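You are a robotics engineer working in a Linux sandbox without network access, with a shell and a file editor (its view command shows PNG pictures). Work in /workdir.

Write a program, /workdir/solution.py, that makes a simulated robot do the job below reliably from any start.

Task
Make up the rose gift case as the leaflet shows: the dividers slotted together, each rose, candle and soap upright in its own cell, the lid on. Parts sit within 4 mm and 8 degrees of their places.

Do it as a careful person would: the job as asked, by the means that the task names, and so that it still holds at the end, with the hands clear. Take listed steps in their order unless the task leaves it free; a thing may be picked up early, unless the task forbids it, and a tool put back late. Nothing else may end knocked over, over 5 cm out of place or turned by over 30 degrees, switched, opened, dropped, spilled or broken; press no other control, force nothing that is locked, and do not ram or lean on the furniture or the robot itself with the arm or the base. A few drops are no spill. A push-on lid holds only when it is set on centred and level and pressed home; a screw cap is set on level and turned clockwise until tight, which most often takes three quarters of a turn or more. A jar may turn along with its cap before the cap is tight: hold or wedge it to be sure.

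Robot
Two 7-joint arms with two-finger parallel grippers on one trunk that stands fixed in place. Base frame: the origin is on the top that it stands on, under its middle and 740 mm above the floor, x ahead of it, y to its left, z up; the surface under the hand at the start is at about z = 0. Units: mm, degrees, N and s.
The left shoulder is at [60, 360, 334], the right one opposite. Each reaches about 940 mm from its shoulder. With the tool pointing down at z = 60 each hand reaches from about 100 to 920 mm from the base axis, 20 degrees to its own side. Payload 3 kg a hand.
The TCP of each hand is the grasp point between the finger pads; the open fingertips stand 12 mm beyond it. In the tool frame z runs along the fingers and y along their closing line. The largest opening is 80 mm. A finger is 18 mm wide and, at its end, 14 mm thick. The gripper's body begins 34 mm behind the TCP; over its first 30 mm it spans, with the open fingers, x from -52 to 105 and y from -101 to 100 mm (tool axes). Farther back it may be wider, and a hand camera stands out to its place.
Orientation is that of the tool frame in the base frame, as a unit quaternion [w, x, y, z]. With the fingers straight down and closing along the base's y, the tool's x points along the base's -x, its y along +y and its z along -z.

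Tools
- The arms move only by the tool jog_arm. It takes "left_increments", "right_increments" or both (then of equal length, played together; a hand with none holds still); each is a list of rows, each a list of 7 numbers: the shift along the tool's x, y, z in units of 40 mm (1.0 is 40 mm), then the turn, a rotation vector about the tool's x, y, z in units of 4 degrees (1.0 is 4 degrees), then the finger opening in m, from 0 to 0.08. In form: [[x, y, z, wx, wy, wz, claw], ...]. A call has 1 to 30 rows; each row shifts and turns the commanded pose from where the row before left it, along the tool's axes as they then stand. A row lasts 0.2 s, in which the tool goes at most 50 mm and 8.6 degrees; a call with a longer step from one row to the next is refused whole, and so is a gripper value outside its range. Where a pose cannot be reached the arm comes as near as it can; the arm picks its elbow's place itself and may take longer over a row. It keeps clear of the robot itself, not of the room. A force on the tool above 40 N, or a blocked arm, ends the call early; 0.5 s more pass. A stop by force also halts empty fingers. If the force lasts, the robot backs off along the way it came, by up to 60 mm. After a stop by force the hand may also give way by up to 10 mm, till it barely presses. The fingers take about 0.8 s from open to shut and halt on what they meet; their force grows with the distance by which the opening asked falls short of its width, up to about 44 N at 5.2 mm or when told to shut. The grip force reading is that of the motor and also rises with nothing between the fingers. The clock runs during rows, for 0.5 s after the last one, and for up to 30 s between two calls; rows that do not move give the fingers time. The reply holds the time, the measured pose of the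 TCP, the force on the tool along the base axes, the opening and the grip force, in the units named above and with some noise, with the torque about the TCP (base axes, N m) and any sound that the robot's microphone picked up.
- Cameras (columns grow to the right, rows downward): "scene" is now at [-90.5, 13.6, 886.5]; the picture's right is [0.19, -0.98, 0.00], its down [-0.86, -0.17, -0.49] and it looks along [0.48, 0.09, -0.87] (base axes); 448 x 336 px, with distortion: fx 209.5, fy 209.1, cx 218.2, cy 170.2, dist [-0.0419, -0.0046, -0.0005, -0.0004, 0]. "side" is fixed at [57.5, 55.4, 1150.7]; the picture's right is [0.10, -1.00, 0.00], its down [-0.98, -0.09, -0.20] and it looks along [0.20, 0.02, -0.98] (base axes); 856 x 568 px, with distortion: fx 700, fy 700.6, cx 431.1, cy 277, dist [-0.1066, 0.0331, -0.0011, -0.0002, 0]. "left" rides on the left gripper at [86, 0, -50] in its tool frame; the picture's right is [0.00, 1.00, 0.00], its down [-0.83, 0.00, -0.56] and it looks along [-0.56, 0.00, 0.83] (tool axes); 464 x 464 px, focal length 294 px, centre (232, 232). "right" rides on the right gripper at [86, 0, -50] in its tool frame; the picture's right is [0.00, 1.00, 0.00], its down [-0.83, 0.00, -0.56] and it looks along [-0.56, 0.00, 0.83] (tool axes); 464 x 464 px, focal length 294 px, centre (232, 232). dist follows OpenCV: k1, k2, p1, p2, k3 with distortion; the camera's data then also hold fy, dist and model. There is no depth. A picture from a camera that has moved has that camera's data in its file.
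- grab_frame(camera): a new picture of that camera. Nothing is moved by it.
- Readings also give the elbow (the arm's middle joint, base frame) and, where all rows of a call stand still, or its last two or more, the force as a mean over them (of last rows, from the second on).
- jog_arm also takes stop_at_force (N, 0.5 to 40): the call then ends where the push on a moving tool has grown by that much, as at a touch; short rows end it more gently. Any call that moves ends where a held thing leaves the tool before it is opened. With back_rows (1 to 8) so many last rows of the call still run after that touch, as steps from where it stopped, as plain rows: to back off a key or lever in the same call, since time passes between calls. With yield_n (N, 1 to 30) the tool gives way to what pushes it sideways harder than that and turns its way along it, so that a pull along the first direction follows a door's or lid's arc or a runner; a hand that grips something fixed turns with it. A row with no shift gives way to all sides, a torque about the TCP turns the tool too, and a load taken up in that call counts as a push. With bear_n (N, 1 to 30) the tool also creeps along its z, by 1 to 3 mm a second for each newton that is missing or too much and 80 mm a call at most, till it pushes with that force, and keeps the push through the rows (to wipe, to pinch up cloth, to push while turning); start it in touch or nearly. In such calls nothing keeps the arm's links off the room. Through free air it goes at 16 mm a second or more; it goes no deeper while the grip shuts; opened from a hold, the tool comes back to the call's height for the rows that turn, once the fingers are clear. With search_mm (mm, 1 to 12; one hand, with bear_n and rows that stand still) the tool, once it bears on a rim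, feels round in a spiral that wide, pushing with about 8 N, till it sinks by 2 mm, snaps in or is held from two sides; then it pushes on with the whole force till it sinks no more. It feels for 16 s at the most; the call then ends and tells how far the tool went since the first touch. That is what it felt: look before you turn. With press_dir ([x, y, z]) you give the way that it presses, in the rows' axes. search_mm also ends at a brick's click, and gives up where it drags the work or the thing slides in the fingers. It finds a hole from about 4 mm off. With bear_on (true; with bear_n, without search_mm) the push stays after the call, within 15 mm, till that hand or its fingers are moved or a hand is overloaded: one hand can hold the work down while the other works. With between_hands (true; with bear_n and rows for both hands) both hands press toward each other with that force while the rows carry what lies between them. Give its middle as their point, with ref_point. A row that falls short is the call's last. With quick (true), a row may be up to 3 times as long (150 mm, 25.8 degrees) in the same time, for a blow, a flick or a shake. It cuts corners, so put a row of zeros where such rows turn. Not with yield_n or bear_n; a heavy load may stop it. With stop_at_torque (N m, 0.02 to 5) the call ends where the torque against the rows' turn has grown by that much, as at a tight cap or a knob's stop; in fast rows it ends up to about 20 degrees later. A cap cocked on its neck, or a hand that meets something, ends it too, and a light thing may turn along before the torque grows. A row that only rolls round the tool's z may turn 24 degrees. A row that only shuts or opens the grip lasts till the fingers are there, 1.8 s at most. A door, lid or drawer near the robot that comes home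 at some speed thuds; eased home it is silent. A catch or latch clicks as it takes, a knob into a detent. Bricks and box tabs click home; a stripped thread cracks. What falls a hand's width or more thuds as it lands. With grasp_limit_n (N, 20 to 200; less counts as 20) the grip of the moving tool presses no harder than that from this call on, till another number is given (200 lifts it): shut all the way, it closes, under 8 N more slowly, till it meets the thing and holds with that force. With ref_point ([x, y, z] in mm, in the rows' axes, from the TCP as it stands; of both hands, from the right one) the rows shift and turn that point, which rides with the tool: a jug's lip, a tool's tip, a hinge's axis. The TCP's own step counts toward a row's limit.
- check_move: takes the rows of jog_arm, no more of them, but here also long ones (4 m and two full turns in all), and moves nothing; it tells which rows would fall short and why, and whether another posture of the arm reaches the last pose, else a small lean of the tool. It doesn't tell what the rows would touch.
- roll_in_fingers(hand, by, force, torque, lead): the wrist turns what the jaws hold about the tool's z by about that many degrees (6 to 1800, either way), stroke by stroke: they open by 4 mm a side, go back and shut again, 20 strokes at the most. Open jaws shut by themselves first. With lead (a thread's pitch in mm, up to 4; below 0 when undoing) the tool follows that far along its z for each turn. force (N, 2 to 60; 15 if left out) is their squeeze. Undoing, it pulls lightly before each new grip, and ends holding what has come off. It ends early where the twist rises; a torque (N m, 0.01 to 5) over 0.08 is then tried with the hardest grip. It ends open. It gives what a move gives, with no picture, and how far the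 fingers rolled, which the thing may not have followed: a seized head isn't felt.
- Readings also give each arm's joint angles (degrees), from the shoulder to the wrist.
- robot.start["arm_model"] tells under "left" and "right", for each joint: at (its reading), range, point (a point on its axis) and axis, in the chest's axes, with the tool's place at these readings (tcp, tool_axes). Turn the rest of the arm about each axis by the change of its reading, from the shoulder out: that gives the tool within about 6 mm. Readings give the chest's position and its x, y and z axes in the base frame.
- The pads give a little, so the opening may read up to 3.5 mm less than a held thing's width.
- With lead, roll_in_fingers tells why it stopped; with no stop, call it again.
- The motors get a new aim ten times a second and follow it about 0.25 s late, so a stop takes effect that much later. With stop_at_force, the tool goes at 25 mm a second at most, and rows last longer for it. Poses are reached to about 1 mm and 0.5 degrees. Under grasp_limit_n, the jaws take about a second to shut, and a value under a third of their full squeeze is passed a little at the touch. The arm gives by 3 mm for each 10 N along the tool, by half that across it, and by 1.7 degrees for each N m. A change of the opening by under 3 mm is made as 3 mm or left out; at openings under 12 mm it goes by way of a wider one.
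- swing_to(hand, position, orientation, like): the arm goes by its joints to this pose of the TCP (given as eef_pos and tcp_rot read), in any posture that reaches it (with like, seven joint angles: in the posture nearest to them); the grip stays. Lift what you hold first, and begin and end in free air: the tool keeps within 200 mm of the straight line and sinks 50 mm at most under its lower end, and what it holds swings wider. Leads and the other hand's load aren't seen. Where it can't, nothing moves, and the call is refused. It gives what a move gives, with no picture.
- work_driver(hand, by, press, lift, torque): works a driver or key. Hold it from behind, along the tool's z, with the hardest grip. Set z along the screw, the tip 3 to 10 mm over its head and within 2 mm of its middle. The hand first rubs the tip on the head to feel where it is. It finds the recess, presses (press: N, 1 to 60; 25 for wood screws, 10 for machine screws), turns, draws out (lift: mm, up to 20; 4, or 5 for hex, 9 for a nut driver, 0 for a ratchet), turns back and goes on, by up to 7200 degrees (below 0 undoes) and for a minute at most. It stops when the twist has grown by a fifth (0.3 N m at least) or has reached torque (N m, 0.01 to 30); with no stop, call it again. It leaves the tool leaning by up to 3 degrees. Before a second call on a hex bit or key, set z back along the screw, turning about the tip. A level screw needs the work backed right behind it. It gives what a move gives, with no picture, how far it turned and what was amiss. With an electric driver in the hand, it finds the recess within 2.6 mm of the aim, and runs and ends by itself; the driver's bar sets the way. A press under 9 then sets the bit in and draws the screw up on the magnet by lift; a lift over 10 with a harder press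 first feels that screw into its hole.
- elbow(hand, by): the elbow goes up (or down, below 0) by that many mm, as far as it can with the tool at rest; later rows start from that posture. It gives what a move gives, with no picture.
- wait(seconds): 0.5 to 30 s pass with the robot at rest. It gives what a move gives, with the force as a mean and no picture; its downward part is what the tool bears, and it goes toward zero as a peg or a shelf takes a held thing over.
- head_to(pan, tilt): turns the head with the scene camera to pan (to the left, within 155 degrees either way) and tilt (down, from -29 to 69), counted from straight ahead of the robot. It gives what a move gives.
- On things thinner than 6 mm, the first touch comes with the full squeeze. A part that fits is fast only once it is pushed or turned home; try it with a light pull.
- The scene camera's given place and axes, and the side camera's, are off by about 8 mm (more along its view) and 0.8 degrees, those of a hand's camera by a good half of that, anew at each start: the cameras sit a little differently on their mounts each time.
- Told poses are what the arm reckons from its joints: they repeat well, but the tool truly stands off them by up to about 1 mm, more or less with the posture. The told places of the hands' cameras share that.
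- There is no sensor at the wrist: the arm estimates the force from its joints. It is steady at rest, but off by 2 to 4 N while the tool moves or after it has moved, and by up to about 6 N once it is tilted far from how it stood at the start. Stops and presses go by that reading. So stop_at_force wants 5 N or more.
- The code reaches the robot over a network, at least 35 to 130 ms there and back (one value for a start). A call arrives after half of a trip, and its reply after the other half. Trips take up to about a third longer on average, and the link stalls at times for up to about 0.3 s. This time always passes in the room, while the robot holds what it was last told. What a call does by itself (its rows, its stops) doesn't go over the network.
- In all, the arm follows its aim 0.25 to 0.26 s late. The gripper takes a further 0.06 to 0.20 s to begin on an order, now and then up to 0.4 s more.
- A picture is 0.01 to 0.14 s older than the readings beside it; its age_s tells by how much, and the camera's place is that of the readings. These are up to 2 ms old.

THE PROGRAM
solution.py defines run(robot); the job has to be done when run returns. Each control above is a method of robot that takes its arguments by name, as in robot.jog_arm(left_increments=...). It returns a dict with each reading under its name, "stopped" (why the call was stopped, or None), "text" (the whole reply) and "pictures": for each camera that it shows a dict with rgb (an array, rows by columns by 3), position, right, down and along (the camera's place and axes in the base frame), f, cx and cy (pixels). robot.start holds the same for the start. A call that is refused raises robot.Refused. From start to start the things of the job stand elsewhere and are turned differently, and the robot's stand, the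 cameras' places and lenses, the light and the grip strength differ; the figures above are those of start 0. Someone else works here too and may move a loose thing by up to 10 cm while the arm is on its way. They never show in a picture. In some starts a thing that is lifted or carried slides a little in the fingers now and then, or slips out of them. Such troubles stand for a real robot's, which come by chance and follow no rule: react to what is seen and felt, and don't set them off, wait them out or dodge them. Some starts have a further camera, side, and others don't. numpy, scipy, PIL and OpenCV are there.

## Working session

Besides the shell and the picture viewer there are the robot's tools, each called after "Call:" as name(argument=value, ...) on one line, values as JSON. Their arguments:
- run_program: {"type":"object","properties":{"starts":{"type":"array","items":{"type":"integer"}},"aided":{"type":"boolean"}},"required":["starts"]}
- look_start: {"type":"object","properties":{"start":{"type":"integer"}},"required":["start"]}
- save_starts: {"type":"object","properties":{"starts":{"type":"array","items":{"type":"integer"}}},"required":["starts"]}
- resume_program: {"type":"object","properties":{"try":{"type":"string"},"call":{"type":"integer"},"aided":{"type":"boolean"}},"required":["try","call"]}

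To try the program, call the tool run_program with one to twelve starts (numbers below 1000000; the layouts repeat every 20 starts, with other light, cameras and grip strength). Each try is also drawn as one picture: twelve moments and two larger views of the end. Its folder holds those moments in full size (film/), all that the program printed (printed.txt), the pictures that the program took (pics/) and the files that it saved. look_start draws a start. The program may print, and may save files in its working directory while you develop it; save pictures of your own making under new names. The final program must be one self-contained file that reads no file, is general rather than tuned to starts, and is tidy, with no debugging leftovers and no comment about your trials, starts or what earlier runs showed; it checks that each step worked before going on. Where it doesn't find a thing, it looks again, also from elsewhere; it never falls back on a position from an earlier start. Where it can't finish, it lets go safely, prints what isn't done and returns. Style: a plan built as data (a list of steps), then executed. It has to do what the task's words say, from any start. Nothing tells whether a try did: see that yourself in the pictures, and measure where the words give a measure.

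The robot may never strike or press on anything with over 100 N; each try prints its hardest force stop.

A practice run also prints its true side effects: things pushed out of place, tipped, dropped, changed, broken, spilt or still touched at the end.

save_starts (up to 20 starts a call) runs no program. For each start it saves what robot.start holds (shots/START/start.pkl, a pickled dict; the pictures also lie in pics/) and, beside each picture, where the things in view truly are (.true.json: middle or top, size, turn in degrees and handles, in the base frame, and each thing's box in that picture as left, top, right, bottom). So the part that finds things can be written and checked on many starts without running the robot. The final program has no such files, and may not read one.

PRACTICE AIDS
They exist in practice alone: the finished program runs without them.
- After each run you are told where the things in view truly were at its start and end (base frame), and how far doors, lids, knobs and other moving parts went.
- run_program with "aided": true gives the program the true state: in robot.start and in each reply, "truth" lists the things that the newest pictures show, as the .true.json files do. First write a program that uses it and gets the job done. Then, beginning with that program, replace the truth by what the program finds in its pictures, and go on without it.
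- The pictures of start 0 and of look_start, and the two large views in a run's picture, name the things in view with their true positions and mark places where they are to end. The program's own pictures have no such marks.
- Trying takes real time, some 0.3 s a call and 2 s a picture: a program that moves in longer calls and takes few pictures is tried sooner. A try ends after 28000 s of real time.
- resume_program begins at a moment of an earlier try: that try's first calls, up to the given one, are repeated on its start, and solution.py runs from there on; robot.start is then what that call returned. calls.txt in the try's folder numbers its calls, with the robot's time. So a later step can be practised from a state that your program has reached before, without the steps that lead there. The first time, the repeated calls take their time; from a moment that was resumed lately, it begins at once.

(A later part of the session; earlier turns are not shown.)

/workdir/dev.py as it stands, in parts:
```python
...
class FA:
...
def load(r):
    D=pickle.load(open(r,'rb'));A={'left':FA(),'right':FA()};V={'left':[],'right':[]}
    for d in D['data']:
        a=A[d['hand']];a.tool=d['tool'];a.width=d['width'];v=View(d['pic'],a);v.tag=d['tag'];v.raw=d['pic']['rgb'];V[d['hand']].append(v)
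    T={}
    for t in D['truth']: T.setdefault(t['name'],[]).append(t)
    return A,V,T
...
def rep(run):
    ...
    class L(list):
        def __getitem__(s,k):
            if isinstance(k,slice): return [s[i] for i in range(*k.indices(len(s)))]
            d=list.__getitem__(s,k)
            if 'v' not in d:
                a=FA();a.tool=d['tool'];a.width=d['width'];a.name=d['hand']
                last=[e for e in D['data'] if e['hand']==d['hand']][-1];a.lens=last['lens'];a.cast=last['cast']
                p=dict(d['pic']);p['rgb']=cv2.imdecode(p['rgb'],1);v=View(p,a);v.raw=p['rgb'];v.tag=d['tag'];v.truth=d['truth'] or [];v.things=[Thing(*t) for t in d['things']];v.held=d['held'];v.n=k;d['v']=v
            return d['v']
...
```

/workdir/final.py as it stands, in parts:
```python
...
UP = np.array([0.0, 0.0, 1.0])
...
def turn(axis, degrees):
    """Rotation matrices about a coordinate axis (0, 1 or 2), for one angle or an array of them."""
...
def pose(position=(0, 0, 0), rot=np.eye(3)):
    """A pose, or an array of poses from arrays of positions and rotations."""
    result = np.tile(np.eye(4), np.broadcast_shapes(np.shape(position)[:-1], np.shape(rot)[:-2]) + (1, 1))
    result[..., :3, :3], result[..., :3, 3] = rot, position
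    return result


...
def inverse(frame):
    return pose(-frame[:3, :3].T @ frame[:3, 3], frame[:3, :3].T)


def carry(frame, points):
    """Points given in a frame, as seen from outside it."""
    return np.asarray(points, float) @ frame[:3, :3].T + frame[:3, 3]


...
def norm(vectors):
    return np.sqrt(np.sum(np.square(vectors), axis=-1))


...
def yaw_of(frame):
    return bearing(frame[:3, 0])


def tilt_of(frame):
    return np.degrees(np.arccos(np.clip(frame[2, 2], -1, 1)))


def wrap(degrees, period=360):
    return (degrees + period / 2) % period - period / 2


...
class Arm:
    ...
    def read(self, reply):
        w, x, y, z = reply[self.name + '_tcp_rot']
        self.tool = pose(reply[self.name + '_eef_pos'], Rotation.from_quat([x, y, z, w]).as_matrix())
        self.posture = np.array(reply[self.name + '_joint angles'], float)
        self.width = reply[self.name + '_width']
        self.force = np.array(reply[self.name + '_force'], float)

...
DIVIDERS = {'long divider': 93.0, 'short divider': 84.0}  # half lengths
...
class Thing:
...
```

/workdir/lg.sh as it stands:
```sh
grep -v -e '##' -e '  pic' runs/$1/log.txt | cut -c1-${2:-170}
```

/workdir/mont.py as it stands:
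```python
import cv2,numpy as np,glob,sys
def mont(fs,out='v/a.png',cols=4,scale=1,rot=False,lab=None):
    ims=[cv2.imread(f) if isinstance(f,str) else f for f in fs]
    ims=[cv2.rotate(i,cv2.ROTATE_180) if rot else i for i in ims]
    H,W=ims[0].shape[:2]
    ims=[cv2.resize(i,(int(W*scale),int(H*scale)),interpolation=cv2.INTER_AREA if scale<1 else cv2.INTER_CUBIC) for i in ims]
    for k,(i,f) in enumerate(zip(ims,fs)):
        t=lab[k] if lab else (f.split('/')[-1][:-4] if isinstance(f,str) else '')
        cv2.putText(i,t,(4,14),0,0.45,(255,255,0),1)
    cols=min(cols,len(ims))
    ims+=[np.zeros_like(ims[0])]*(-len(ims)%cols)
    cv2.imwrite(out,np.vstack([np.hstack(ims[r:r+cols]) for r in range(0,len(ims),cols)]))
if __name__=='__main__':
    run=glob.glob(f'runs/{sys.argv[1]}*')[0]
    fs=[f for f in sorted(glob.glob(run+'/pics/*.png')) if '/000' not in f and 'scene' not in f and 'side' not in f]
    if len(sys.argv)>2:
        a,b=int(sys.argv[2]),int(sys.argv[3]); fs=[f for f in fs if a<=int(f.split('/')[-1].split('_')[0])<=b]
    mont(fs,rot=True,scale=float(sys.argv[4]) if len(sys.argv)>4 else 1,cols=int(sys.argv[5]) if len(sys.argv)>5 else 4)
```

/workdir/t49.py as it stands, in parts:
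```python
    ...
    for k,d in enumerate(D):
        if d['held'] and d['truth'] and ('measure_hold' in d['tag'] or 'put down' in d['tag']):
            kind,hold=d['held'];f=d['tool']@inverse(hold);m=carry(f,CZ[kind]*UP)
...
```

Call:
resume_program(try="026_start20", call=77, aided=true)

```text
start 20: the program ran to its end; ended at 99 s after 5 calls; force stops 0; side effects: none; picture: runs/027_start20/film.png
truly, at the start (base frame, mm): gift case middle [346.0, 92.0, 16.0], turned 98.0 degrees; long divider middle [228.0, 427.0, 21.0], turned -93.0 degrees; short divider middle [209.0, -179.0, 21.0], turned -96.0 degrees; long divider middle [268.0, 424.0, 21.0], turned -93.0 degrees; short divider middle [248.0, -184.0, 21.0], turned -96.0 degrees; votive candle middle [316.0, -112.0, 28.0], turned -96.0 degrees; votive candle middle [308.0, -190.0, 28.0], turned -96.0 degrees; rose bloom middle [285.0, -278.0, 29.0], turned -172.0 degrees; rose bloom middle [384.0, -99.0, 29.0], turned 162.0 degrees; rose bloom middle [410.0, -184.0, 29.0], turned 94.0 degrees; rose bloom middle [385.0, -310.0, 29.0], turned 15.0 degrees; round soap middle [457.0, -111.0, 27.0], turned -83.0 degrees; round soap middle [478.0, -176.0, 27.0], turned -25.0 degrees; rose bloom middle [510.0, -308.0, 18.0], turned 123.0 degrees; clear case lid middle [444.0, 492.0, 47.0], turned -118.0 degrees; gift case leaflet middle [635.0, 113.0, 133.0], turned -92.0 degrees
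truly, at the end (base frame, mm): gift case middle [346.0, 92.0, 16.0], turned 98.0 degrees; long divider middle [228.0, 427.0, 21.0], turned -93.0 degrees; short divider middle [209.0, -179.0, 21.0], turned -96.0 degrees; long divider middle [268.0, 424.0, 21.0], turned -93.0 degrees; short divider middle [248.0, -184.0, 21.0], turned -96.0 degrees; votive candle middle [316.0, -112.0, 28.0], turned -96.0 degrees; votive candle middle [308.0, -190.0, 28.0], turned -96.0 degrees; rose bloom middle [285.0, -278.0, 29.0], turned -172.0 degrees; rose bloom middle [384.0, -99.0, 29.0], turned 162.0 degrees; rose bloom middle [410.0, -184.0, 29.0], turned 94.0 degrees; rose bloom middle [385.0, -310.0, 29.0], turned 15.0 degrees; round soap middle [457.0, -111.0, 27.0], turned -83.0 degrees; round soap middle [478.0, -176.0, 27.0], turned -25.0 degrees; rose bloom middle [510.0, -308.0, 18.0], turned 123.0 degrees; clear case lid middle [444.0, 492.0, 47.0], turned -118.0 degrees; gift case parts board middle [358.0, 419.0, 9.0], turned -93.0 degrees
```

```bash
cd /workdir; cut -c1-900 runs/027_start20/log.txt; grep -h "^hold right long" runs/*/log.txt | awk '{print}' | cut -c1-140 | sort -t'[' -k2 | awk -F'[][]' '{split($2,a," "); if (a[2]>330) print}' | head -40
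```

```text
[[ -0.1  -1.    0.  265.2]
 [ -1.    0.1   0.2 370.8]
 [ -0.2  -0.   -1.   88.4]
 [  0.    0.    0.    1. ]] [ 44.1  59.1  39.6  80.9 -44.1  43.4   9. ]
  ## check_move right hand would fall short: row 1, 2 (row 1: the arm would meet the robot's body; short by 39.0 mm and 0.0 degrees; no clear posture reaches the last
right hand would fall short: row 1, 2 (row 1: the arm would meet the robot's body; short by 39.0 mm and 0.0 degrees; no clear posture reaches the last pose from here; it does with the tool turned by [1.0, 15.0, 3.0] degrees about the base axes)
  ## check_move right hand would fall short: row 3, 4, 5, 6, 7, 8, 9, 10, 11, 12 (row 3: the arm would meet the robot's body; short by 5.0 mm and 0.0 degrees; no clea
right hand would fall short: row 3, 4, 5, 6, 7, 8, 9, 10, 11, 12 (row 3: the arm would meet the robot's body; short by 5.0 mm and 0.0 degrees; no clear posture reaches the last pose from here; it does with the tool turned by [1.0, 15.0, 3.0] degrees about the base axes)
  ## 67 jog_a r 97.8 [265.1 370.9  80.8] [ 44  60  39  81 -44  43   9] 12 F [-0.9 -0.4 -1. ] w 12.0  
time_s: 97.8
left_eef_pos: [400.1, 470.2, 559.9]
left_tcp_rot: [0.001, -0.173, 0.985, 0.0]
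left_force: [1.0, 0.3, 1.5]
left_ft_torque: [0.01, 0.13, 0.0]
left_width: 80.1
left_grip_force: 0.1
left_joint angles: [-26.7, -33.4, 5.8, 117.0, 3.2, 96.2, -1.6]
left_elbow: [-29.9, 305.0, 643.0]
right_eef_pos: [265.1, 370.9, 80.8]
right_tcp_rot: [0.076, -0.682, 0.724, 0.071]
right_force: [-0.9, -0.4, -1.0]
right_ft_torque: [-0.07, 0.07, 0.13]
right_width: 12.0
right_grip_force: 0.1
right_joint angles: [44.4, 59.8, 39.2, 80.6, -44.4, 42.8, 9.1]
right_elbow: [242.1, -109.1, 437.9]
right hand out of reach, approached as far as the arm can: row 3 (row 3: the arm would meet the robot's body; short by 5.0 mm and 0.0 degrees)
right joints allow a turn about the tool's z of: [60.0, -220.0]
chest position: [0.1, -0.0, 334.0]
chest axes: [[1.0, 0.0, 0.0], [0.0, 1.0, 0.0], [0.0, 0.0, 1.0]]
head pan, tilt: [11.3, 60.9]
  ## 68 jog_a r 98.6 [265.1 370.9  80.8] [ 44  60  39  81 -44  43   9] 7 F [-0.9 -0.4 -1. ] w 12.0  
time_s: 98.6
left_eef_pos: [400.1, 470.2, 559.9]
left_tcp_rot: [0.001, -0.173, 0.985, 0.0]
left_force: [1.0, 0.4, 1.5]
left_ft_torque: [0.01, 0.15, -0.02]
left_width: 80.1
left_grip_force: 0.1
left_joint angles: [-26.7, -33.4, 5.8, 117.0, 3.2, 96.2, -1.6]
left_elbow: [-29.9, 305.0, 643.0]
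right_eef_pos: [265.1, 370.9, 80.8]
right_tcp_rot: [0.076, -0.682, 0.724, 0.071]
right_force: [-0.9, -0.4, -1.0]
right_ft_torque: [-0.08, 0.07, 0.13]
right_width: 12.0
right_grip_force: 0.2
right_joint angles: [44.4, 59.8, 39.2, 80.6, -44.3, 42.8, 9.1]
right_elbow: [242.1, -109.1, 437.9]
right hand out of reach, approached as far as the arm can: row 1 (row 1: the arm would meet the robot's body; short by 4.0 mm and 0.0 degrees)
right joints allow a turn about the tool's z of: [60.0, -220.0]
chest position: [0.1, -0.0, 334.0]
chest axes: [[1.0, 0.0, 0.0], [0.0, 1.0, 0.0], [0.0, 0.0, 1.0]]
head pan, tilt: [11.3, 60.9]
cpu 0.03
hold right long divider [207.5 341.5  21. ] [-72.    0.   27.7] 168.0 180.0 [ 72.5  31.5   4.8 116.8  -4.2  19.8  -1.5]
hold right long divider [207.5 341.5  21. ] [-72.    0.   27.7] 168.0 180.0 [ 72.6  31.5   4.7 116.8  -4.1  19.8  -1.5]
hold right long divider [207.5 341.5  21. ] [-72.    0.   27.7] 168.0 180.0 [ 77.6  31.4   0.1 116.8   2.2  19.8  -5.9]
hold right long divider [207.5 341.5  21. ] [-72.    0.   30.7] 168.0 180.0 [ 72.5  31.2   4.9 116.9  -4.2  20.1  -1.5]
hold right long divider [207.5 341.5  21. ] [-72.    0.   30.7] 168.0 180.0 [ 72.6  31.2   4.8 116.9  -4.1  20.1  -1.5]
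hold right long divider [207.5 341.5  21. ] [-72.    0.   30.7] 168.0 180.0 [ 77.6  31.    0.1 116.9   2.2  20.1  -5.9]
hold right long divider [207.5 342.4  21. ] [-72.    0.   27.7] 168.0 180.0 [ 72.7  31.7   4.7 116.6  -4.1  19.9  -1.5]
hold right long divider [207.5 342.4  21. ] [-72.    0.   30.7] 168.0 180.0 [ 72.6  31.3   4.8 116.7  -4.1  20.2  -1.5]
hold right long divider [207.9 343.4  21. ] [-72.    0.   27.7] 168.0 180.0 [ 72.6  31.8   4.7 116.4  -4.2  20.   -1.5]
hold right long divider [207.9 343.4  21. ] [-72.    0.   30.7] 168.0 180.0 [ 72.6  31.4   4.8 116.4  -4.1  20.3  -1.5]
hold right long divider [216.5 366.5  21. ] [-81.    0.   23.1] 126.0 -0.0 [ 61.5  34.3  10.4 115.  125.9  26.7  26.2]
hold right long divider [229.2 427.5  21. ] [-18.    0.   23.7] 168.0 180.0 [ 44.2  67.8  50.3  72.9 -56.6  51.4  15.1]
hold right long divider [229.2 427.5  21. ] [-18.    0.   27.7] 168.0 180.0 [ 44.1  67.4  50.4  73.  -56.3  51.6  15. ]
hold right long divider [229.2 427.5  21. ] [-18.    0.   30.7] 168.0 180.0 [ 44.1  67.1  50.4  73.1 -56.1  51.7  15. ]
hold right long divider [246.8 335.4  21. ] [-72.    0.   27.7] 168.0 180.0 [ 69.4  31.7   4.5 116.1  -2.   20.4  -6.3]
hold right long divider [247.1 336.4  21. ] [-18.   0.  24.] 180.0 180.0 [ 29.5  70.1  64.7  84.9 -66.3  68.3  23.7]
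hold right long divider [247.1 336.4  21. ] [-18.   0.  28.] 180.0 180.0 [ 29.4  69.9  65.   85.  -66.1  68.6  23.6]
hold right long divider [247.1 336.4  21. ] [-18.   0.  28.] 180.0 180.0 [ 29.4  69.9  65.   85.  -66.1  68.6  23.6]
hold right long divider [247.1 336.4  21. ] [-18.   0.  31.] 180.0 180.0 [ 29.3  69.7  65.2  85.  -65.9  68.8  23.6]
hold right long divider [247.1 336.4  21. ] [-18.   0.  31.] 180.0 180.0 [ 29.3  69.7  65.2  85.  -66.   68.8  23.6]
hold right long divider [247.1 336.4  21. ] [-45.   0.  31.] 180.0 180.0 [ 28.8  60.1  57.8  93.4 -57.3  60.6  23. ]
hold right long divider [247.2 336.4  21. ] [-18.   0.  28.] 180.0 180.0 [ 29.4  69.8  64.9  85.  -66.   68.5  23.6]
hold right long divider [247.2 336.4  21. ] [-18.   0.  31.] 180.0 180.0 [ 29.3  69.6  65.2  85.  -65.9  68.8  23.6]
hold right long divider [247.2 336.4  21. ] [-45.   0.  31.] 180.0 180.0 [ 28.9  60.   57.7  93.4 -57.2  60.6  23. ]
hold right long divider [247.3 336.4  21. ] [-72.    0.   30.7] 168.0 180.0 [ 63.5  32.2  10.1 115.6  -9.1  21.   -2. ]
hold right long divider [251.7 330.5  21. ] [-60.    0.   23.7] 168.0 180.0 [ 61.5  34.5  10.4 112.   -1.   23.2 -26.4]
hold right long divider [252.3 331.5  21. ] [-72.    0.   23.7] 168.0 180.0 [ 65.3  32.9   6.2 114.3   5.1  22.3 -31. ]
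hold right long divider [252.9 330.5  21. ] [-72.    0.   23.7] 168.0 180.0 [ 60.4  33.2  10.8 114.5  -1.1  22.1 -26.5]
hold right long divider [254.7 377.4  21. ] [-72.   0.  28.] 180.0 180.0 [ 46.6  48.8  32.   89.3 -30.8  51.  -12.1]
hold right long divider [265.6 379.4  21. ] [-45.    0.   23.7] 168.0 180.0 [ 47.4  47.7  28.1  94.2 -25.8  33.8 -11.8]
hold right long divider [268.  423.5  21. ] [-18.    0.   18.7] 168.0 180.0 [ 43.2  68.2  48.1  70.7 -53.7  50.7  10.3]
hold right long divider [268.  423.5  21. ] [-45.    0.   27.7] 168.0 180.0 [ 43.6  58.7  40.2  81.3 -44.3  43.7   9.1]
hold right long divider [268.  423.5  21. ] [-60.    0.   27.7] 168.0 180.0 [ 27.4  75.1  67.4  83.4 -75.8  58.8  19.7]
hold right long divider [268.1 423.5  21. ] [-45.   0.  24.] 180.0 180.0 [ 42.2  76.1  62.2  61.7 -63.6  73.5   9.6]
hold right long divider [268.4 424.8  24.5] [-72.   -0.2  22. ] 177.33 180.0 [ 33.8  76.8  68.5  72.8 -70.5  73.6  14.3]
hold right long divider [268.4 424.8  24.5] [-72.   -0.3  28. ] 177.33 180.0 [ 33.8  76.   68.4  73.  -69.7  73.7  14.2]
hold right long divider [268.7 423.6  21. ] [-45.    0.   23.7] 168.0 180.0 [ 43.1  59.2  40.8  81.2 -45.2  43.8   9.2]
hold right long divider [268.8 425.6  21. ] [-45.    0.   23.7] 168.0 180.0 [ 43.1  59.8  41.4  80.5 -45.8  44.3   9.3]
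hold right long divider [268.8 425.6  21. ] [-45.    0.   27.7] 168.0 180.0 [ 35.5  67.4  55.1  79.1 -61.2  51.9  14.6]
hold right long divider [269.  425.5  21. ] [-45.    0.   23.7] 168.0 180.0 [ 43.1  59.8  41.3  80.5 -45.7  44.3   9.3]
```

```bash
cd /workdir; sh lg.sh 026_start31 220 | grep -n "" | sed -n '/long divider at (0, -0.5)/,/soap at (0, 1)/p' | head -150
```

```text
30:===== long divider at (0, -0.5)
31:  state 2 call 134 
32:found [('long divider', 200.0, 341.0, 21.0, 0)]
33:choose 55 []
34:choose 55 []
35:choose 102 [('l', 13), ('l', 9), ('l', 23)]
36:choose 8 [('l', 88), ('l', 92), ('l', 91)]
37:hold left lid [393.2 377.2   7. ] [ 0.   0.  71.5] 180.0 45.0 [ 63.7 -42.5 -80.5 162.7 -63.8  47.9  -3.7]
38:lid [ 0.6 -0.8  0.6 -0.1 -0.2  0. ] [0.9 0.9 0.8] [231 245 270]
39:gripped 21.5
40:put down at [490.3 375.   71.5] 179.8
41:left 6.4
42:===== long divider at (0, -0.5)
43:  state 3 call 162 
44:found [('long divider', 200.0, 341.0, 21.0, 0)]
45:choose 102 []
46:choose 102 [('l', 37), ('l', 30), ('l', 33)]
47:hold left long divider [199.6 340.7  21. ] [81.   0.  23.1] 126.0 180.0 [ -2.   12.3 -43.8 160.4  33.6  67.6  -1.5]
48:divider [-0.  -0.7 -0. ] 90 90 -2.1
49:gripped 2.6
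50:put down at [358.2 568.1  22.6] 125.96
51:left -0.4
52:===== long divider at (0, -0.5)
53:  state 4 call 188 
54:found [('long divider', 292.0, 526.0, 13.0, 0)]
55:choose 73 [('l', 105), ('l', 103), ('l', 73)]
56:hold left long divider [291.9 525.6  13. ] [18.  -0.  23.7] 168.0 -0.0 [ -37.     6.5  -13.6  157.5 -132.5   -7.1  -64.9]
57:divider [-0.   0.1  0.1] 82 90 0.1
58:gripped 2.2
59:shift -0.1
60:case [-1.   0.3 -0.2 -0.   0.1 -0. ] 0.85
61:lowered [-0.4 -1.5 -1.1] [0.7 0.3 9.5]
62:case [ 1.3  0.1  0.1 -0.   0.1 -0. ] 0.88
63:case [ 0.8  0.3 -0.3 -0.  -0.   0. ] 0.87
64:sunk [ 0.  -0.2 12.8] [ 0.  -8.2 -0.6] [1. 1.] [86 86]
65:offset 26.28
66:TROUBLE the long divider is off its place 
67:===== long divider at (0, -0.5)
68:  state 5 call 229 
69:choose 156 [('r', 117), ('r', 117), ('r', 116), ('l', 118), ('l', 107), ('l', 111)]
70:hold left long divider [373.8  20.3  31.2] [72. -0. 22.] 180.0 -0.0 [ 45.3   4.8  -0.6 150.7  -5.7  32.3 -17.3]
71:gripped 2.2
72:put down at [342.1 617.1  22.2] 179.93
73:left 2.7
74:===== long divider at (0, -0.5)
75:  state 6 call 246 
76:found [('long divider', 317.0, 552.0, 13.0, 0)]
77:choose 63 [('l', 117), ('l', 106), ('l', 116)]
78:hold left long divider [317.3 551.7  13. ] [-18.   0.  27.] 156.0 180.0 [-39.1   4.6  -1.2 155.6  16.2  42.5  13.1]
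79:divider [ 0.  -0.5  0. ] 88 90 None
80:gripped 2.2
81:shift None
82:shift -0.9
83:case [ 0.6 -0.2  0.1 -0.1  0.  -0. ] 0.82
84:lowered [-1.7 -1.7 -1. ] [-0.1  0.1 -0.5]
85:case [-0.4  0.2 -0.4 -0.1 -0.  -0.1] 0.9
86:case [-0.1 -0.  -0.  -0.   0.  -0. ] 0.87
87:sunk [-1.7  0.1 -0.2] [-0.  -0.1 -0.3] [1. 1.] [86 86]
88:offset 1.88
89:===== short divider at (0.5, 0)
90:  state 7 call 286 
91:found [('short divider', 213.0, -287.0, 21.0, 0), ('short divider', 253.0, -287.0, 21.0, 0), ('red rose', 325.0, -399.0, 28.0, 0), ('red rose', 379.0, -181.0, 28.0, 0), ('red rose', 387.0, -364.0, 28.0, 0), ('red rose', 
92:choose 161 [('r', 44), ('r', 46), ('r', 39), ('l', 100), ('l', 99), ('l', 101)]
93:hold left short divider [ 253.2 -287.5   21. ] [55. -0. 24.] 180.0 -0.0 [ 55.4  33.7  17.  110.6 -15.4  37.9  -7.6]
94:divider [-0.   0.1  0. ] 81 81 0.1
95:gripped 2.2
96:shift 0.5
97:case [-1.   0.1 -0.6 -0.  -0.   0. ] 0.84
98:lowered [-2.2 -2.  -0.9] [0.6 0.1 0.6]
99:case [ 0.9 -0.2 -0.1 -0.   0.  -0.1] 0.89
100:case [ 0.6 -0.1 -0.2 -0.  -0.  -0. ] 0.88
101:sunk [ 0.   0.6 -0.3] [-0.   0.2 -0.1] [1. 1.] [77 77]
102:offset 0.76
103:===== short divider at (-0.5, 0)
104:  state 8 call 321 
105:found [('short divider', 213.0, -287.0, 21.0, 0), ('red rose', 325.0, -399.0, 28.0, 0), ('red rose', 379.0, -182.0, 28.0, 0), ('red rose', 386.0, -364.0, 28.0, 0), ('white rose', 459.0, -363.0, 28.0, 0), ('candle', 297.0
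106:choose 84 [('r', 15), ('r', 39), ('r', 33), ('l', 83), ('l', 87), ('l', 79)]
107:hold left short divider [ 212.8 -287.5   21. ] [55.  -0.  23.7] 168.0 -0.0 [ 68.6  28.    6.3 123.8   0.8  16.7 -16.3]
108:divider [ 0.  -0.5  0.1] 81 81 -0.1
109:gripped 2.2
110:shift 0.5
111:case [-0.6  0.1 -0.9  0.   0.1  0. ] 0.86
112:lowered [-0.5 -1.9 -1.3] [0.5 0.4 0.1]
113:case [ 0.5 -0.1 -0.3 -0.  -0.  -0.1] 0.88
114:case [ 1.  -0.4  0.1 -0.   0.  -0.1] 0.89
115:sunk [-0.   0.3 -0. ] [-0.   0.   0.1] [1. 1.] [77 77]
116:offset 0.48
117:===== candle at (1, 0)
118:  state 9 call 359 
119:found [('red rose', 326.0, -400.0, 28.0, 0), ('red rose', 380.0, -180.0, 28.0, 0), ('red rose', 387.0, -364.0, 28.0, 0), ('red rose', 411.0, -263.0, 28.0, 0), ('candle', 298.0, -186.0, 28.0, 0), ('white rose', 461.0, -36
120:choose 144 [('r', 19), ('r', 18), ('r', 18), ('l', 107), ('l', 107), ('l', 107)]
121:hold left candle [ 316.8 -303.2   28. ] [ 0.  0. 39.] 180.0 105.0 [ 53.9  45.9  18.6  86.6 -17.3  50.4   3.3]
122:round (array([-0. ,  0. ,  0.1]), np.float64(0.5838732346946908), np.float32(0.9647137))
123:gripped 37.4
124:case [-0.9  0.2 -0.2 -0.1  0.1  0. ] 0.81
125:lowered [-0.2 -2.4 -1.5] [ 0.3  0.3 -0.2]
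126:case [ 0.7  0.4 -0.2 -0.   0.  -0. ] 0.82
127:in cell candle [ 0.  -0.4] 0.85 1.0
128:offset 0.4
129:===== candle at (-1, 0)
130:  state 10 call 391 
131:lid [341.5  11.4  -8.1] 9.88 194 362
132:found [('lid', 342.0, 11.0, -8.0, 10), ('red rose', 325.0, -398.0, 28.0, 0), ('red rose', 409.0, -264.0, 28.0, 0), ('red rose', 379.0, -181.0, 28.0, 0), ('soap', 459.0, -207.0, 28.0, 0), ('soap', 502.0, -282.0, 26.0, 18)
133:choose 72 []
134:choose 72 [('r', 16), ('r', 14), ('r', 16), ('l', 120), ('l', 119), ('l', 119)]
135:hold left candle [ 297.6 -184.7   28. ] [ 0.  0. 39.] 180.0 120.0 [ 62.5  26.8   4.  117.8  -3.1  35.5   8.5]
136:round (array([-0.4, -0.1,  0.8]), np.float64(0.7872878914848195), np.float32(0.8550976))
137:gripped 37.0
138:put down at [ 315.  -250.    47.2] 179.89
139:left 1.0
140:===== candle at (-1, 0)
141:  state 11 call 417 
142:choose 8 [('r', 99), ('r', 98), ('r', 97), ('l', 104), ('l', 103), ('l', 102)]
143:hold left lid [341.5  11.4  -8.1] [ 0.   0.  71.5] 180.0 -45.0 [ 31.5  11.9  21.6 138.3 -15.4  40.  -46.1]
144:gripped 0.0
145:TROUBLE the fingers did not shut on the lid 
146:===== candle at (-1, 0)
147:  state 12 call 426 
148:lid [488.4 375.6   4.5] 1.58 405 604
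149:===== candle at (-1, 0)
150:  state 13 call 444 
151:found [('red rose', 326.0, -399.0, 28.0, 0), ('red rose', 387.0, -364.0, 28.0, 0), ('red rose', 409.0, -264.0, 28.0, 0), ('red rose', 380.0, -180.0, 28.0, 0), ('soap', 459.0, -207.0, 28.0, 0), ('soap', 503.0, -283.0, 25.
152:choose 72 [('r', 18), ('r', 15), ('r', 13), ('l', 109), ('l', 109), ('l', 109)]
153:hold left candle [ 316.5 -249.    28. ] [ 0.  0. 39.] 180.0 90.0 [ 64.4  36.    3.  101.6  -2.6  42.5 -21.2]
154:round (array([-1.1, -0.2,  0.4]), np.float64(0.6120877804175144), np.float32(0.95686793))
155:gripped 37.4
156:case [-0.6 -0.4 -0.4 -0.1 -0.   0. ] 0.8
157:lowered [-1.1 -0.8 -2.2] [ 0.   0.6 -0.3]
158:case [ 0.2  0.2 -0.4  0.  -0.1 -0. ] 0.84
159:in cell candle [0. 0.] 0.81 1.0
160:offset 0.0
161:===== soap at (0, 1)
```

```bash
cd /workdir; cat t49.py; cat > t62.py <<'E'
exec(open('dev.py').read())
np.set_printoptions(precision=1)
for run in sys.argv[1:]:
  A=rep(run);L=open(f'runs/{run}/log.txt').read().split('\n')
  for k in range(len(A)-1):
    d=list.__getitem__(A,k);e=list.__getitem__(A,k+1)
    if 'measure_hold' not in d['tag'] or d['held'][0] not in DIVIDERS or 'measure_hold' in e['tag']: continue
    kind,hold=d['held'];i=[n for n,l in enumerate(L) if l.startswith(f'  pic {k} ')][0]
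    sh=[l for l in L[i:i+4] if l.startswith('shift')][0].split()[1]
    low=[l for l in L[i:i+25] if l.startswith('lowered')]
    if sh!='None': hold=pose((-float(sh),0,0))@hold
    mine=d['tool']@inverse(hold);c=carry(mine,13*UP)
    t=min([t for t in d['truth'] if t['name']==kind],key=lambda t:norm(t['centre']-c))
    case=[Thing(*x) for x in e['things'] if x[0]=='case'][0].frame;tc=[x for x in d['truth'] if x['name']=='gift case']
    R=mine[:3,:3]
    ce=((np.array(tc[0]['centre'])-case[:3,3])*(1,1,0))@R if tc else np.zeros(3)
    he=(t['centre']-c)@R
    print(run,k,d['hand'][0],kind[:5],hold[:3,3],round(tilt_of(hold)),'shift',sh,'held',he,'case',ce[:2],'rel',(he-ce)[:2],'tilt',t.get('tilt'),[l[l.rfind('['):] for l in low[:3]])
E
python3 t62.py $(cd runs; ls -d 026*)
```

```text
exec(open('dev.py').read())
import os
NM={'candle':'votive candle','soap':'round soap','red rose':'rose bloom','white rose':'rose bloom','lid':'clear case lid','long divider':'long divider','short divider':'short divider'}
CZ={'candle':20,'soap':18.5,'red rose':21,'white rose':21,'lid':39.5,'long divider':13,'short divider':13}
for r in sorted(os.listdir('runs')):
    if not os.path.exists(f'runs/{r}/data.pkl') or r<'012': continue
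    D=pickle.load(open(f'runs/{r}/data.pkl','rb'))['data'];out=[];n=0
    for k,d in enumerate(D):
        if d['held'] and d['truth'] and ('measure_hold' in d['tag'] or 'put down' in d['tag']):
            kind,hold=d['held'];f=d['tool']@inverse(hold);m=carry(f,CZ[kind]*UP)
            T=[t for t in d['truth'] if t['name']==NM[kind]]
            if not T: continue
            t=min(T,key=lambda t:norm(np.array(t['centre'])-m));e=d['tool'][:3,:3].T@(np.array(t['centre'])-m);n+=1
            if norm(e)>2.6 or abs(t['tilt']-tilt_of(f))>4: out.append(f"{k}:{kind[:5]}{e.round().astype(int)}t{t['tilt']-round(tilt_of(f))}")
    print(r,n,' '.join(out))
026_start20 71 l long  [60.9 -0.  28. ] 168 shift -0.7 held [ 2.  -0.4 -5.9] case [ 1.3 -1.6] rel [0.8 1.2] tilt 5 ['[-1.2 -0.4  0.9]']
026_start20 100 l long  [-16.3  -0.   19.4] 180 shift -1.9 held [ 1.  -0.4  0.2] case [0.3 1. ] rel [ 0.7 -1.4] tilt 0 ['[ 0.6  0.1 -0.5]']
026_start20 108 l short [11.7  0.  19. ] 180 shift None held [0.2 0.2 1.5] case [ 0.5 -1.7] rel [-0.3  1.9] tilt 0 ['[ 1.1 -0.3  0.1]']
026_start20 114 l short [12.1 -0.  23.9] 180 shift -0.3 held [0.6 0.4 0.2] case [-0.  -0.5] rel [0.6 0.9] tilt 0 ['[-0.3  0.1 -0.2]']
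026_start23 19 r long  [-18.6   0.   28.6] 180 shift 0.3 held [-0.3 -0.4  0.2] case [-0.6 -1.3] rel [0.2 0.9] tilt 0 ['[ 0.4 -0.3  0.5]']
026_start23 25 r long  [15.8 -0.  27.8] 180 shift 2.3 held [0.  0.8 0.3] case [-0.4  1.2] rel [ 0.4 -0.3] tilt 0 ['[0.5 0.3 0.7]']
026_start23 31 r short [-46.5   0.   24.1] 168 shift 1.3 held [-1.5 -0.4 -0.4] case [-1.6 -1.4] rel [0.1 1.1] tilt 0 ['[-0.2  0.4  0.4]']
026_start23 39 r short [-66.9  -0.   23.5] 168 shift 1.5 held [-1.6 -0.3 -0.1] case [-1.2 -1. ] rel [-0.4  0.7] tilt 0 ['[ 0.4 -0.6  1.1]']
026_start24 23 l long  [72.   0.  23.8] 168 shift 0.1 held [ 0.1 -0.3 -0. ] case [0.3 0. ] rel [-0.3 -0.3] tilt 0 ['[-0.  -0.4  0.7]']
026_start24 33 l long  [16.8  0.  23. ] 156 shift 0.7 held [ 0.  -0.2  0.7] case [-0.1 -0.2] rel [ 0.1 -0. ] tilt 0 ['[-0.5  0.  -0.8]']
026_start24 48 l short [65.8  0.  24.3] 180 shift 0.3 held [ 0.4 -0.4  0.1] case [0.1 0.3] rel [ 0.2 -0.8] tilt 0 ['[ 0.1  0.4 -0.1]']
026_start24 58 r short [10.8  0.  23.3] 156 shift 0.5 held [-1.7 -0.1 -0.2] case [-1.6  0.8] rel [-0.2 -0.9] tilt 0 ['[-0.1 -0.3 -0.2]']
026_start26 19 r long  [-59.5  -0.   23.7] 168 shift -0.7 held [0.5 0.8 0.2] case [0.8 1. ] rel [-0.3 -0.2] tilt 0 ['[-0.1 -0.7  1.2]']
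026_start26 25 r long  [-71.   -0.   23.8] 168 shift -0.9 held [ 0.7 -0.2  0.5] case [0.5 1. ] rel [ 0.1 -1.2] tilt 0 ['[-0.4 -0.7  0.4]']
026_start26 31 l short [11.6  0.  23. ] 168 shift 0.5 held [-0.7  0.  -0.5] case [-0.1  1.2] rel [-0.6 -1.2] tilt 0 ['[0.  0.5 0.6]']
026_start26 37 l short [45.1  0.  23.5] 180 shift 0.3 held [-0.3  0.4  0.3] case [0.1 1.4] rel [-0.4 -1. ] tilt 0 ['[-0.2  0.4 -0.4]']
026_start27 19 r long  [-45.9   0.   28. ] 180 shift 1.3 held [-0.5  0.2 -0.1] case [-0.2  0.2] rel [-0.4  0.1] tilt 0 ['[-0.   0.5  0.4]']
026_start27 37 r long  [-13.8   0.   23.9] 180 shift -4.3 held [ 1.7 -0.5  0.3] case [ 1.8 -1.8] rel [-0.2  1.2] tilt 0 ['[-0.1  0.3  0.5]']
026_start27 43 l short [54.9  0.  23.7] 180 shift -0.5 held [-0.1 -0.5  0.5] case [ 0.1 -0.9] rel [-0.2  0.4] tilt 0 ['[-0.  -0.3  0. ]']
026_start27 50 l short [55.1 -0.  23.8] 168 shift -0.5 held [0.7 0.2 0.5] case [ 1.4 -0.5] rel [-0.7  0.7] tilt 0 ['[-0.2 -0.5  1.2]']
026_start28 19 r long  [-16.7   0.   23.7] 180 shift -0.9 held [1.4 0.5 0.5] case [ 0.4 -0.8] rel [1.  1.2] tilt 0 ['[-0.8  0.3 -0.2]']
026_start28 25 r long  [-17.  -0.  19.] 180 shift -0.5 held [ 0.8  0.3 -0.4] case [0.4 0.5] rel [ 0.4 -0.2] tilt 0 ['[ 0.6 -0.2  0.6]']
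026_start28 31 l short [64.6  0.  24. ] 168 shift 0.9 held [0.  0.2 0.3] case [0.9 1.6] rel [-0.9 -1.3] tilt 0 ['[-0.2  0.2  0.7]']
026_start28 41 l short [-12.2  -0.   23.7] 168 shift 0.1 held [ 0.6 -0.2 -0.2] case [-0.3 -1.1] rel [0.9 0.9] tilt 0 ['[ 0.1 -0.2  0.2]']
026_start30 19 r long  [-43.1  -0.   27.8] 180 shift -1.9 held [ 2.4 -0.5  0.1] case [2.  1.3] rel [ 0.4 -1.8] tilt 0 ['[ 0.6 -0.6  0.1]']
026_start30 25 r long  [-72.8  -0.   28.5] 180 shift 1.1 held [-0.9  0.1  0.8] case [-0.4  0.6] rel [-0.5 -0.5] tilt 0 ['[-0.3 -0.1  0.5]']
026_start30 31 l short [44.5  0.  24.5] 180 shift 0.5 held [0.1 0.2 0. ] case [0.4 0.3] rel [-0.3 -0. ] tilt 0 ['[-0.   0.1  0.3]']
026_start30 37 l short [43.6 -0.  23.7] 180 shift 1.1 held [-0.9 -0.3  0.4] case [0.5 0.4] rel [-1.5 -0.7] tilt 0 ['[-0.  -0.1 -0.4]']
026_start31 23 l long  [19.3  0.  23.8] 168 shift -0.9 held [-0.1  0.4 -0.6] case [-0.3  0. ] rel [0.2 0.4] tilt 0 ['[-0.6  0.4  0.4]']
026_start31 37 l long  [17.7  0.  24.2] 168 shift -0.1 held [-0.6  0.3  0.4] case [-0.7 -0. ] rel [0.1 0.3] tilt 0 ['[0.7 0.3 9.5]']
026_start31 45 l long  [-17.3   0.   26.4] 156 shift -0.9 held [ 0.4 -0.3  0.2] case [ 0.2 -0.8] rel [0.2 0.5] tilt 0 ['[-0.1  0.1 -0.5]']
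026_start31 51 l short [54.3  0.  23.7] 180 shift 0.5 held [-0.4 -0.3  0.6] case [ 0.6 -0.9] rel [-1.1  0.6] tilt 0 ['[0.6 0.1 0.6]']
026_start31 57 l short [54.7 -0.  24.2] 168 shift 0.5 held [-1. -0.  0.] case [0.2 0.5] rel [-1.2 -0.5] tilt 0 ['[0.5 0.4 0.1]']
026_start32 19 r long  [-16.9   0.   29.1] 180 shift -1.1 held [ 1.3  0.5 -0.3] case [ 1.3 -0.4] rel [0.  0.9] tilt 0 ['[-0.1 -0.4  0.6]']
026_start32 25 r long  [-43.7   0.   27.8] 180 shift -1.7 held [ 0.5  0.5 -0.8] case [ 1.  -0.3] rel [-0.5  0.9] tilt 0 ['[ 0.1 -0.4 -0.3]']
026_start32 31 l short [44.7 -0.  23.3] 168 shift 0.1 held [ 0.3 -0.1  0.7] case [0.4 0.7] rel [-0.  -0.8] tilt 0 ['[0.2 0.1 0.2]']
026_start32 37 l short [66.1  0.  24. ] 168 shift -0.5 held [ 1.8  0.6 -0.2] case [0.8 0.6] rel [ 1.  -0.1] tilt 0 ['[ 0.1 -0.1  0.3]']
026_start33 25 r long  [-70.9   0.   23.1] 168 shift -0.7 held [ 1.6  0.  -0.4] case [ 1.  -0.2] rel [0.6 0.2] tilt 0 ['[-0.3 -0.3  0.5]']
026_start33 31 r long  [-70.8   0.   23.7] 168 shift -1.3 held [ 1.8 -0.5 -0.2] case [ 0.8 -0.5] rel [ 1.1 -0.1] tilt 0 ['[-0.1 -1.2  0.9]']
026_start33 37 l short [65.3  0.  23.7] 168 shift 0.3 held [0.8 0.3 0.2] case [1.7 0.8] rel [-0.8 -0.5] tilt 0 ['[-0.1  0.1  0.6]']
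026_start33 43 l short [67.2 -0.  23.7] 168 shift -1.1 held [ 2.1 -0.4  0.5] case [1.9 0.7] rel [ 0.2 -1.1] tilt 0 ['[-0.8  0.3  0.8]']
026_start35 19 r long  [-44.3   0.   24.1] 168 shift -0.5 held [-0.4 -0.5  0.3] case [0.2 1.3] rel [-0.6 -1.7] tilt 0 ['[-0.8 -0.4  0.5]']
026_start35 25 r long  [-59.5  -0.   23.5] 168 shift -0.9 held [-0.1  0.3 -0.3] case [0.3 1.6] rel [-0.4 -1.3] tilt 0 ['[ 0.6  0.1 10.2]']
026_start35 32 l long  [-16.9  -0.   27.9] 180 shift -1.3 held [-0.6 -0.   0. ] case [-0.4 -0.6] rel [-0.2  0.6] tilt 1 ['[ 0.  -0.1  0.1]']
026_start35 38 l short [53.9 -0.  23. ] 168 shift 1.3 held [-0.  -0.3 -0.6] case [ 0.8 -0.4] rel [-0.8  0. ] tilt 0 ['[-0.2 -0.5  0.6]']
026_start35 48 r short [11.7  0.  23.8] 168 shift -0.1 held [0.5 0.1 0.2] case [ 0.9 -0.8] rel [-0.4  0.9] tilt 0 ['[-0.2  0.   0.3]']
026_start37 19 r long  [-60.5   0.   27.6] 180 shift 0.5 held [0.9 0.1 0.3] case [ 0.8 -0.6] rel [0.1 0.7] tilt 0 ['[ 0.1 -0.1 -0.3]']
026_start37 25 r long  [-72.    0.   27.8] 180 shift 0.5 held [ 1.2 -0.2  0.3] case [ 0.7 -0.4] rel [0.5 0.2] tilt 0 ['[ 0.4  0.4 -0.6]']
026_start37 31 l short [11.3  0.  24.1] 180 shift 0.3 held [-0.5 -0.  -2.7] case [0.4 0.5] rel [-0.9 -0.5] tilt 1 ['[-0.1 -0.1  1.8]']
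026_start37 37 l short [45.1  0.  23.9] 180 shift -0.5 held [ 1.1 -0.2 -0. ] case [ 1.5 -1.5] rel [-0.4  1.2] tilt 0 ['[ 0.1 -0.6  0.3]']
```

```bash
cd /workdir; cat > t63.py <<'E'
exec(open('dev.py').read())
np.set_printoptions(precision=1)
for run,k in (('026_start31',37),('026_start35',25)):
    A=rep(run)
    for n in (k,k+1,k+2):
        d=list.__getitem__(A,n);tc=[x for x in d['truth'] if x['name']=='gift case'][0]
        C=pose(tc['centre'],turn(2,tc['turn'] if 'turn' in tc else tc['yaw']))
        print(run,n,d['tag'],[(carry(inverse(C),t['centre']),t.get('tilt'),round(wrap(t.get('turn',t.get('yaw'))-yaw_of(C),180),1)) for t in d['truth'] if t['name']=='long divider'], carry(inverse(C),d['tool'][:3,3]))
print(tc)
E
python3 t63.py; grep -n -A14 "pic 37 " runs/026_start31/log.txt | cut -c1-230;  grep -n -A14 "pic 25 " runs/026_start35/log.txt | cut -c1-230; sh lg.sh 026_start35 200 | sed -n '/state 1 /,/short divider at (0.5/p'
```

```text
026_start31 37 attempt/set_in/hover_over/measure_hold [(array([  0.8, -27.7,  63. ]), 0, np.float64(-0.0)), (array([ 0.5, 28.2,  2. ]), 0, np.float64(-1.0))] [-17.5 -27.3  73.8]
026_start31 38 attempt/check/inspect/pair_over [(array([  0.8, -27.7,  15. ]), 8, np.float64(-1.0)), (array([ 0.5, 28.2,  2. ]), 0, np.float64(-1.0))] [-87.5 -13.3 150.3]
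026_start31 39 attempt/check/inspect/pair_over [(array([  0.8, -27.7,  15. ]), 8, np.float64(-1.0)), (array([ 0.5, 28.2,  2. ]), 0, np.float64(-1.0))] [-24.3 -79.7 166. ]
026_start35 25 attempt/set_in/hover_over/measure_hold [(array([  0.6, -27.2,  63. ]), 0, np.float64(0.0)), (array([-0.5, 28.2,  2. ]), 0, np.float64(0.0))] [ 60.  -26.7  73.8]
026_start35 26 attempt/check/inspect/pair_over [(array([  0.6, -27.2,  15. ]), 8, np.float64(-1.0)), (array([-0.6, 27.2,  2. ]), 0, np.float64(0.0))] [ 72.5 -16.5 158.5]
026_start35 27 attempt/check/inspect/pair_over [(array([  0.6, -27.2,  15. ]), 8, np.float64(-1.0)), (array([-0.6, 27.2,  2. ]), 0, np.float64(0.0))] [  6.8  48.1 157.8]
{'name': 'gift case', 'centre': [321.0, 5.0, 16.0], 'size': [208.0, 190.0, 31.0], 'yaw': 5.0, 'tilt': 0, 'foot_top_z': [0.0, 31.0]}
211:  pic 37 attempt/set_in/hover_over/measure_hold
212-shift -0.1
213-case [-1.   0.3 -0.2 -0.   0.1 -0. ] 0.85
214-  ## 215 jog_a l 301.4 [381.1   5.7  71. ] [  22   20   20  147  -21    3 -186] 2 F [-0.4 -0.8 -1.9] w 2.2  
215-  ## 216 jog_a l 302.2 [381.5   5.   72. ] [  22   20   20  147  -20    4 -186] 1 F [ 1.1 -0.6 -2.8] w 2.2  
216-  ## 217 jog_a l 303.1 [379.3   4.7  72.1] [  22   20   20  147  -21    4 -185] 1 F [ 0.7  0.1 -2.1] w 2.2  
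217-  ## 218 jog_a l 303.9 [381.2   5.7  71.5] [  23   20   19  147  -21    3 -185] 1 F [ 1.  -1.8 -1.4] w 2.2  
218-  ## 219 jog_a l 307.3 [381.3   5.4  39.2] [  30   25   12  145  -25   -1 -182] 15 F [-0.4 -1.5 -1.1] w 2.2 stopped in row 14 (left hand): the force on the tool changed by as much as was asked; the commanded pose now lies on t
219-lowered [-0.4 -1.5 -1.1] [0.7 0.3 9.5]
220-  ## 220 jog_a l 308.5 [381.3   5.6  39. ] [  29   25   12  145  -25   -1 -182] 2 F [ 0.5 -1.8  0.2] w 12.6  
221-  ## 221 jog_a l 310.1 [377.4  14.   98.4] [  12   15   30  150  -19    6 -188] 5 F [ 0.4  0.  -1.5] w 12.6  
222-  ## 222 swing l 314.8 [410.5 -46.3 130. ] [ 47  27   6 110 -12  68 -30] 0 F [ 0.  -0.5 -2.2] w 12.6  
223-  ## 223 swing l 316.6 [395.5 -63.5 166.2] [ 56  31   0  99 -10  85  15] 0 F [-1.3 -0.5 -0.7] w 12.6  
224-  pic 38 attempt/check/inspect/pair_over
225-  ## 227 jog_a l 319.9 [430.7  21.3 181.9] [ 37  14   1 122  13  64 -21] 6 F [ 0.6 -2.4 -0.2] w 12.6  
104:  pic 25 attempt/set_in/hover_over/measure_hold
105-shift -0.9
106-case [ 0.2  0.8 -0.1  0.   0.1  0. ] 0.82
107-  ## 121 jog_a r 149.0 [382.2 -16.7  71.4] [ -13   35   54  134  -35   40 -117] 2 F [ 0.  -1.  -0.2] w 2.2  
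108-  ## 122 jog_a r 149.8 [382.8 -15.6  71.4] [ -14   35   54  134  -35   40 -118] 1 F [-0.7 -0.9 -0.3] w 2.2  
109-  ## 123 jog_a r 150.5 [383.2 -16.7  71.4] [ -14   35   54  134  -35   40 -118] 1 F [-0.3 -1.  -0.2] w 2.2  
110-  ## 124 jog_a r 151.3 [383.3 -15.8  70.5] [ -13   35   54  134  -35   40 -117] 1 F [-0.8  1.3  0. ] w 2.2  
111-  ## 125 jog_a r 154.6 [383.5 -16.2  39.2] [  -9   39   49  133  -39   37 -115] 15 F [-0.4 -1.2 -1.1] w 2.4 stopped in row 14 (right hand): the force on the tool changed by as much as was asked; the commanded pose now lies on 
112-lowered [-0.4 -1.2 -1.1] [ 0.6  0.1 10.2]
113-  ## 126 jog_a r 155.8 [383.5 -16.2  39.2] [  -9   39   49  133  -39   37 -115] 2 F [-0.3 -1.1 -0.9] w 12.4  
114-  ## 127 jog_a r 157.4 [391.6 -15.4  98.1] [ -17   33   58  134  -31   43 -120] 5 F [ 1.8 -2.  -1.3] w 12.4  
115-  ## 128 swing r 161.0 [394.8  -5.1 174.6] [-11  29  57 119 -11  71  -2] 0 F [-0.4 -0.2 -0.5] w 12.4  
116-  pic 26 attempt/check/inspect/pair_over
117-  ## 132 jog_a r 164.2 [323.6  53.6 173.8] [ 16  27  49 116 -30  79  33] 6 F [-0.1 -0.7  0.4] w 12.4  
118-  pic 27 attempt/check/inspect/pair_over
  state 1 call 99 
found [('long divider', 199.0, 274.0, 21.0, 0)]
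choose 56 [('r', 98), ('r', 103), ('r', 101), ('l', 19), ('l', 19), ('l', 9)]
hold right long divider [198.8 274.5  21. ] [-60.    0.   23.7] 168.0 180.0 [ 51.5  27.9  21.8 127.3 -22.   16.2   0.8]
divider [-0.  -0.7 -0. ] 90 90 1.3
gripped 2.2
shift -0.9
case [ 0.2  0.8 -0.1  0.   0.1  0. ] 0.82
lowered [-0.4 -1.2 -1.1] [ 0.6  0.1 10.2]
case [ 0.3 -0.5 -0.3 -0.  -0.   0.1] 0.87
case [ 0.1 -0.6  0.3 -0.   0.1  0. ] 0.89
sunk [-0.   0.8 12.6] [ 0.1  8.3 -0.9] [1. 1.] [86 86]
offset 26.31
TROUBLE the long divider is off its place 
===== long divider at (0, -0.5)
  state 2 call 134 
choose 156 [('r', 127), ('r', 125), ('r', 126), ('l', 115), ('l', 119), ('l', 115)]
hold right long divider [325.7 -21.5  31. ] [-60.  -0.  22.] 180.0 180.0 [  6.1   5.8  48.8 153.4   4.3  28.1  46.6]
gripped 2.4
put down at [ 374.4 -170.4   22. ] 179.91
left -0.1
===== long divider at (0, -0.5)
  state 3 call 152 
found [('long divider', 318.0, -174.0, 13.0, 0), ('red rose', 387.0, -254.0, 28.0, 0), ('soap', 470.0, -248.0, 28.0, 0), ('candle', 325.0, -246.0, 28.0, 0)]
choose 71 [('r', 76), ('r', 100), ('r', 96), ('l', 104), ('l', 105), ('l', 105)]
hold left long divider [ 317.7 -174.5   13. ] [-18.   0.  28.] 180.0 180.0 [ 60.6  28.3   5.1 119.1  -4.5  32.7  73.3]
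divider [ 0.  -0.   0.2] 84 90 0.1
gripped 2.1
shift -1.3
case [-0.1 -0.3 -0.5  0.  -0.   0.2] 0.82
lowered [ 0.5 -0.5  2. ] [ 0.  -0.1  0.1]
case [ 0.1 -0.4 -0.2 -0.   0.   0.1] 0.88
case [ 0.2 -0.1 -0.5 -0.1 -0.1  0. ] 0.9
sunk [ 1.7 -0.2 -0.2] [-0.  -0.2  0.1] [1. 1.] [86 86]
offset 1.75
===== short divider at (0.5, 0)
```

```bash
cd /workdir; cat > t64.py <<'E'
import pickle,sys,numpy as np
np.set_printoptions(precision=1,suppress=True,linewidth=200)
allr=[]
for run in sys.argv[1:]:
    D=pickle.load(open(f'runs/{run}/data.pkl','rb'))['data']
    T=D[-1]['truth'];c=[t for t in T if t['name']=='gift case'][0]
    a=np.radians(c['yaw']);R=np.array([[np.cos(a),-np.sin(a)],[np.sin(a),np.cos(a)]]);out=[]
    for t in T:
        p=(np.array(t['centre'][:2])-c['centre'][:2])@R
        if t['name'] in('votive candle','round soap','rose bloom'):
            e=p-np.round(p/[61,55])*[61,55];out.append(f"{t['name'][:1]}{t['name'][-1]}{np.hypot(*e):.1f}");allr.append((np.hypot(*e),t['name']))
        elif 'lid' in t['name']: out.append(f"lid{np.hypot(*p):.1f}")
    print(run,' '.join(out))
for n in('votive candle','round soap','rose bloom'):
    e=np.array([a for a,b in allr if b==n]);print(n,len(e),e.mean(),np.sort(e)[-5:])
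E
python3 t64.py $(cd runs; ls -d 026*); grep -h "^offset" runs/026*/log.txt | awk '{print $2}' | sort -n | tail -22 | tr '\n' ' '
```

```text
026_start20 ve1.7 ve1.6 rm1.2 rm0.8 rm2.3 rm3.2 rp2.2 rp1.4 rm2.2 lid1.0
026_start23 ve0.8 ve0.7 rm1.5 rm2.4 rm1.8 rm1.5 rp2.0 rp1.3 rm1.4 lid0.0
026_start24 ve0.9 ve0.7 rm0.9 rm1.0 rm0.5 rm0.5 rp0.4 rp1.0 rm2.2 lid0.0
026_start26 ve1.4 ve2.2 rm1.6 rm1.4 rm1.9 rm1.3 rp1.1 rp1.5 rm1.0 lid1.4
026_start27 ve0.7 ve1.5 rm1.6 rm0.1 rm0.7 rm1.3 rp0.7 rp0.4 rm0.0 lid1.0
026_start28 ve2.2 ve0.1 rm2.9 rm2.2 rm0.1 rm1.1 rp1.4 rp1.0 rm1.0 lid1.4
026_start30 ve2.0 ve1.4 rm1.0 rm1.4 rm1.4 rm1.4 rp1.0 rp0.0 rm1.4 lid1.0
026_start31 ve0.9 ve0.3 rm0.6 rm0.4 rm0.6 rm1.6 rp2.2 rp1.3 rm2.2 lid1.0
026_start32 ve0.9 ve1.1 rm1.0 rm0.2 rm2.4 rm1.5 rp1.0 rp1.0 rm1.4 lid1.4
026_start33 ve2.9 ve1.3 rm0.8 rm0.6 rm0.9 rm1.1 rp2.4 rp1.4 rm2.2 lid1.4
026_start35 ve1.7 ve0.4 rm1.4 rm1.5 rm0.9 rm0.7 rp0.8 rp0.3 rm1.4 lid0.0
026_start37 ve0.7 ve0.8 rm0.2 rm1.3 rm0.8 rm2.5 rp2.7 rp0.8 rm1.0 lid1.0
votive candle 24 1.1964085490545866 [1.7 2.  2.2 2.2 2.9]
round soap 24 1.2245948065828773 [2.  2.2 2.2 2.4 2.7]
rose bloom 60 1.29265500132904 [2.4 2.4 2.5 2.9 3.2]
2.04 2.1 2.15 2.15 2.15 2.18 2.26 2.26 2.26 2.26 2.26 2.33 2.4 2.4 2.4 2.43 2.53 2.56 2.8 2.88 26.28 26.31 
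```

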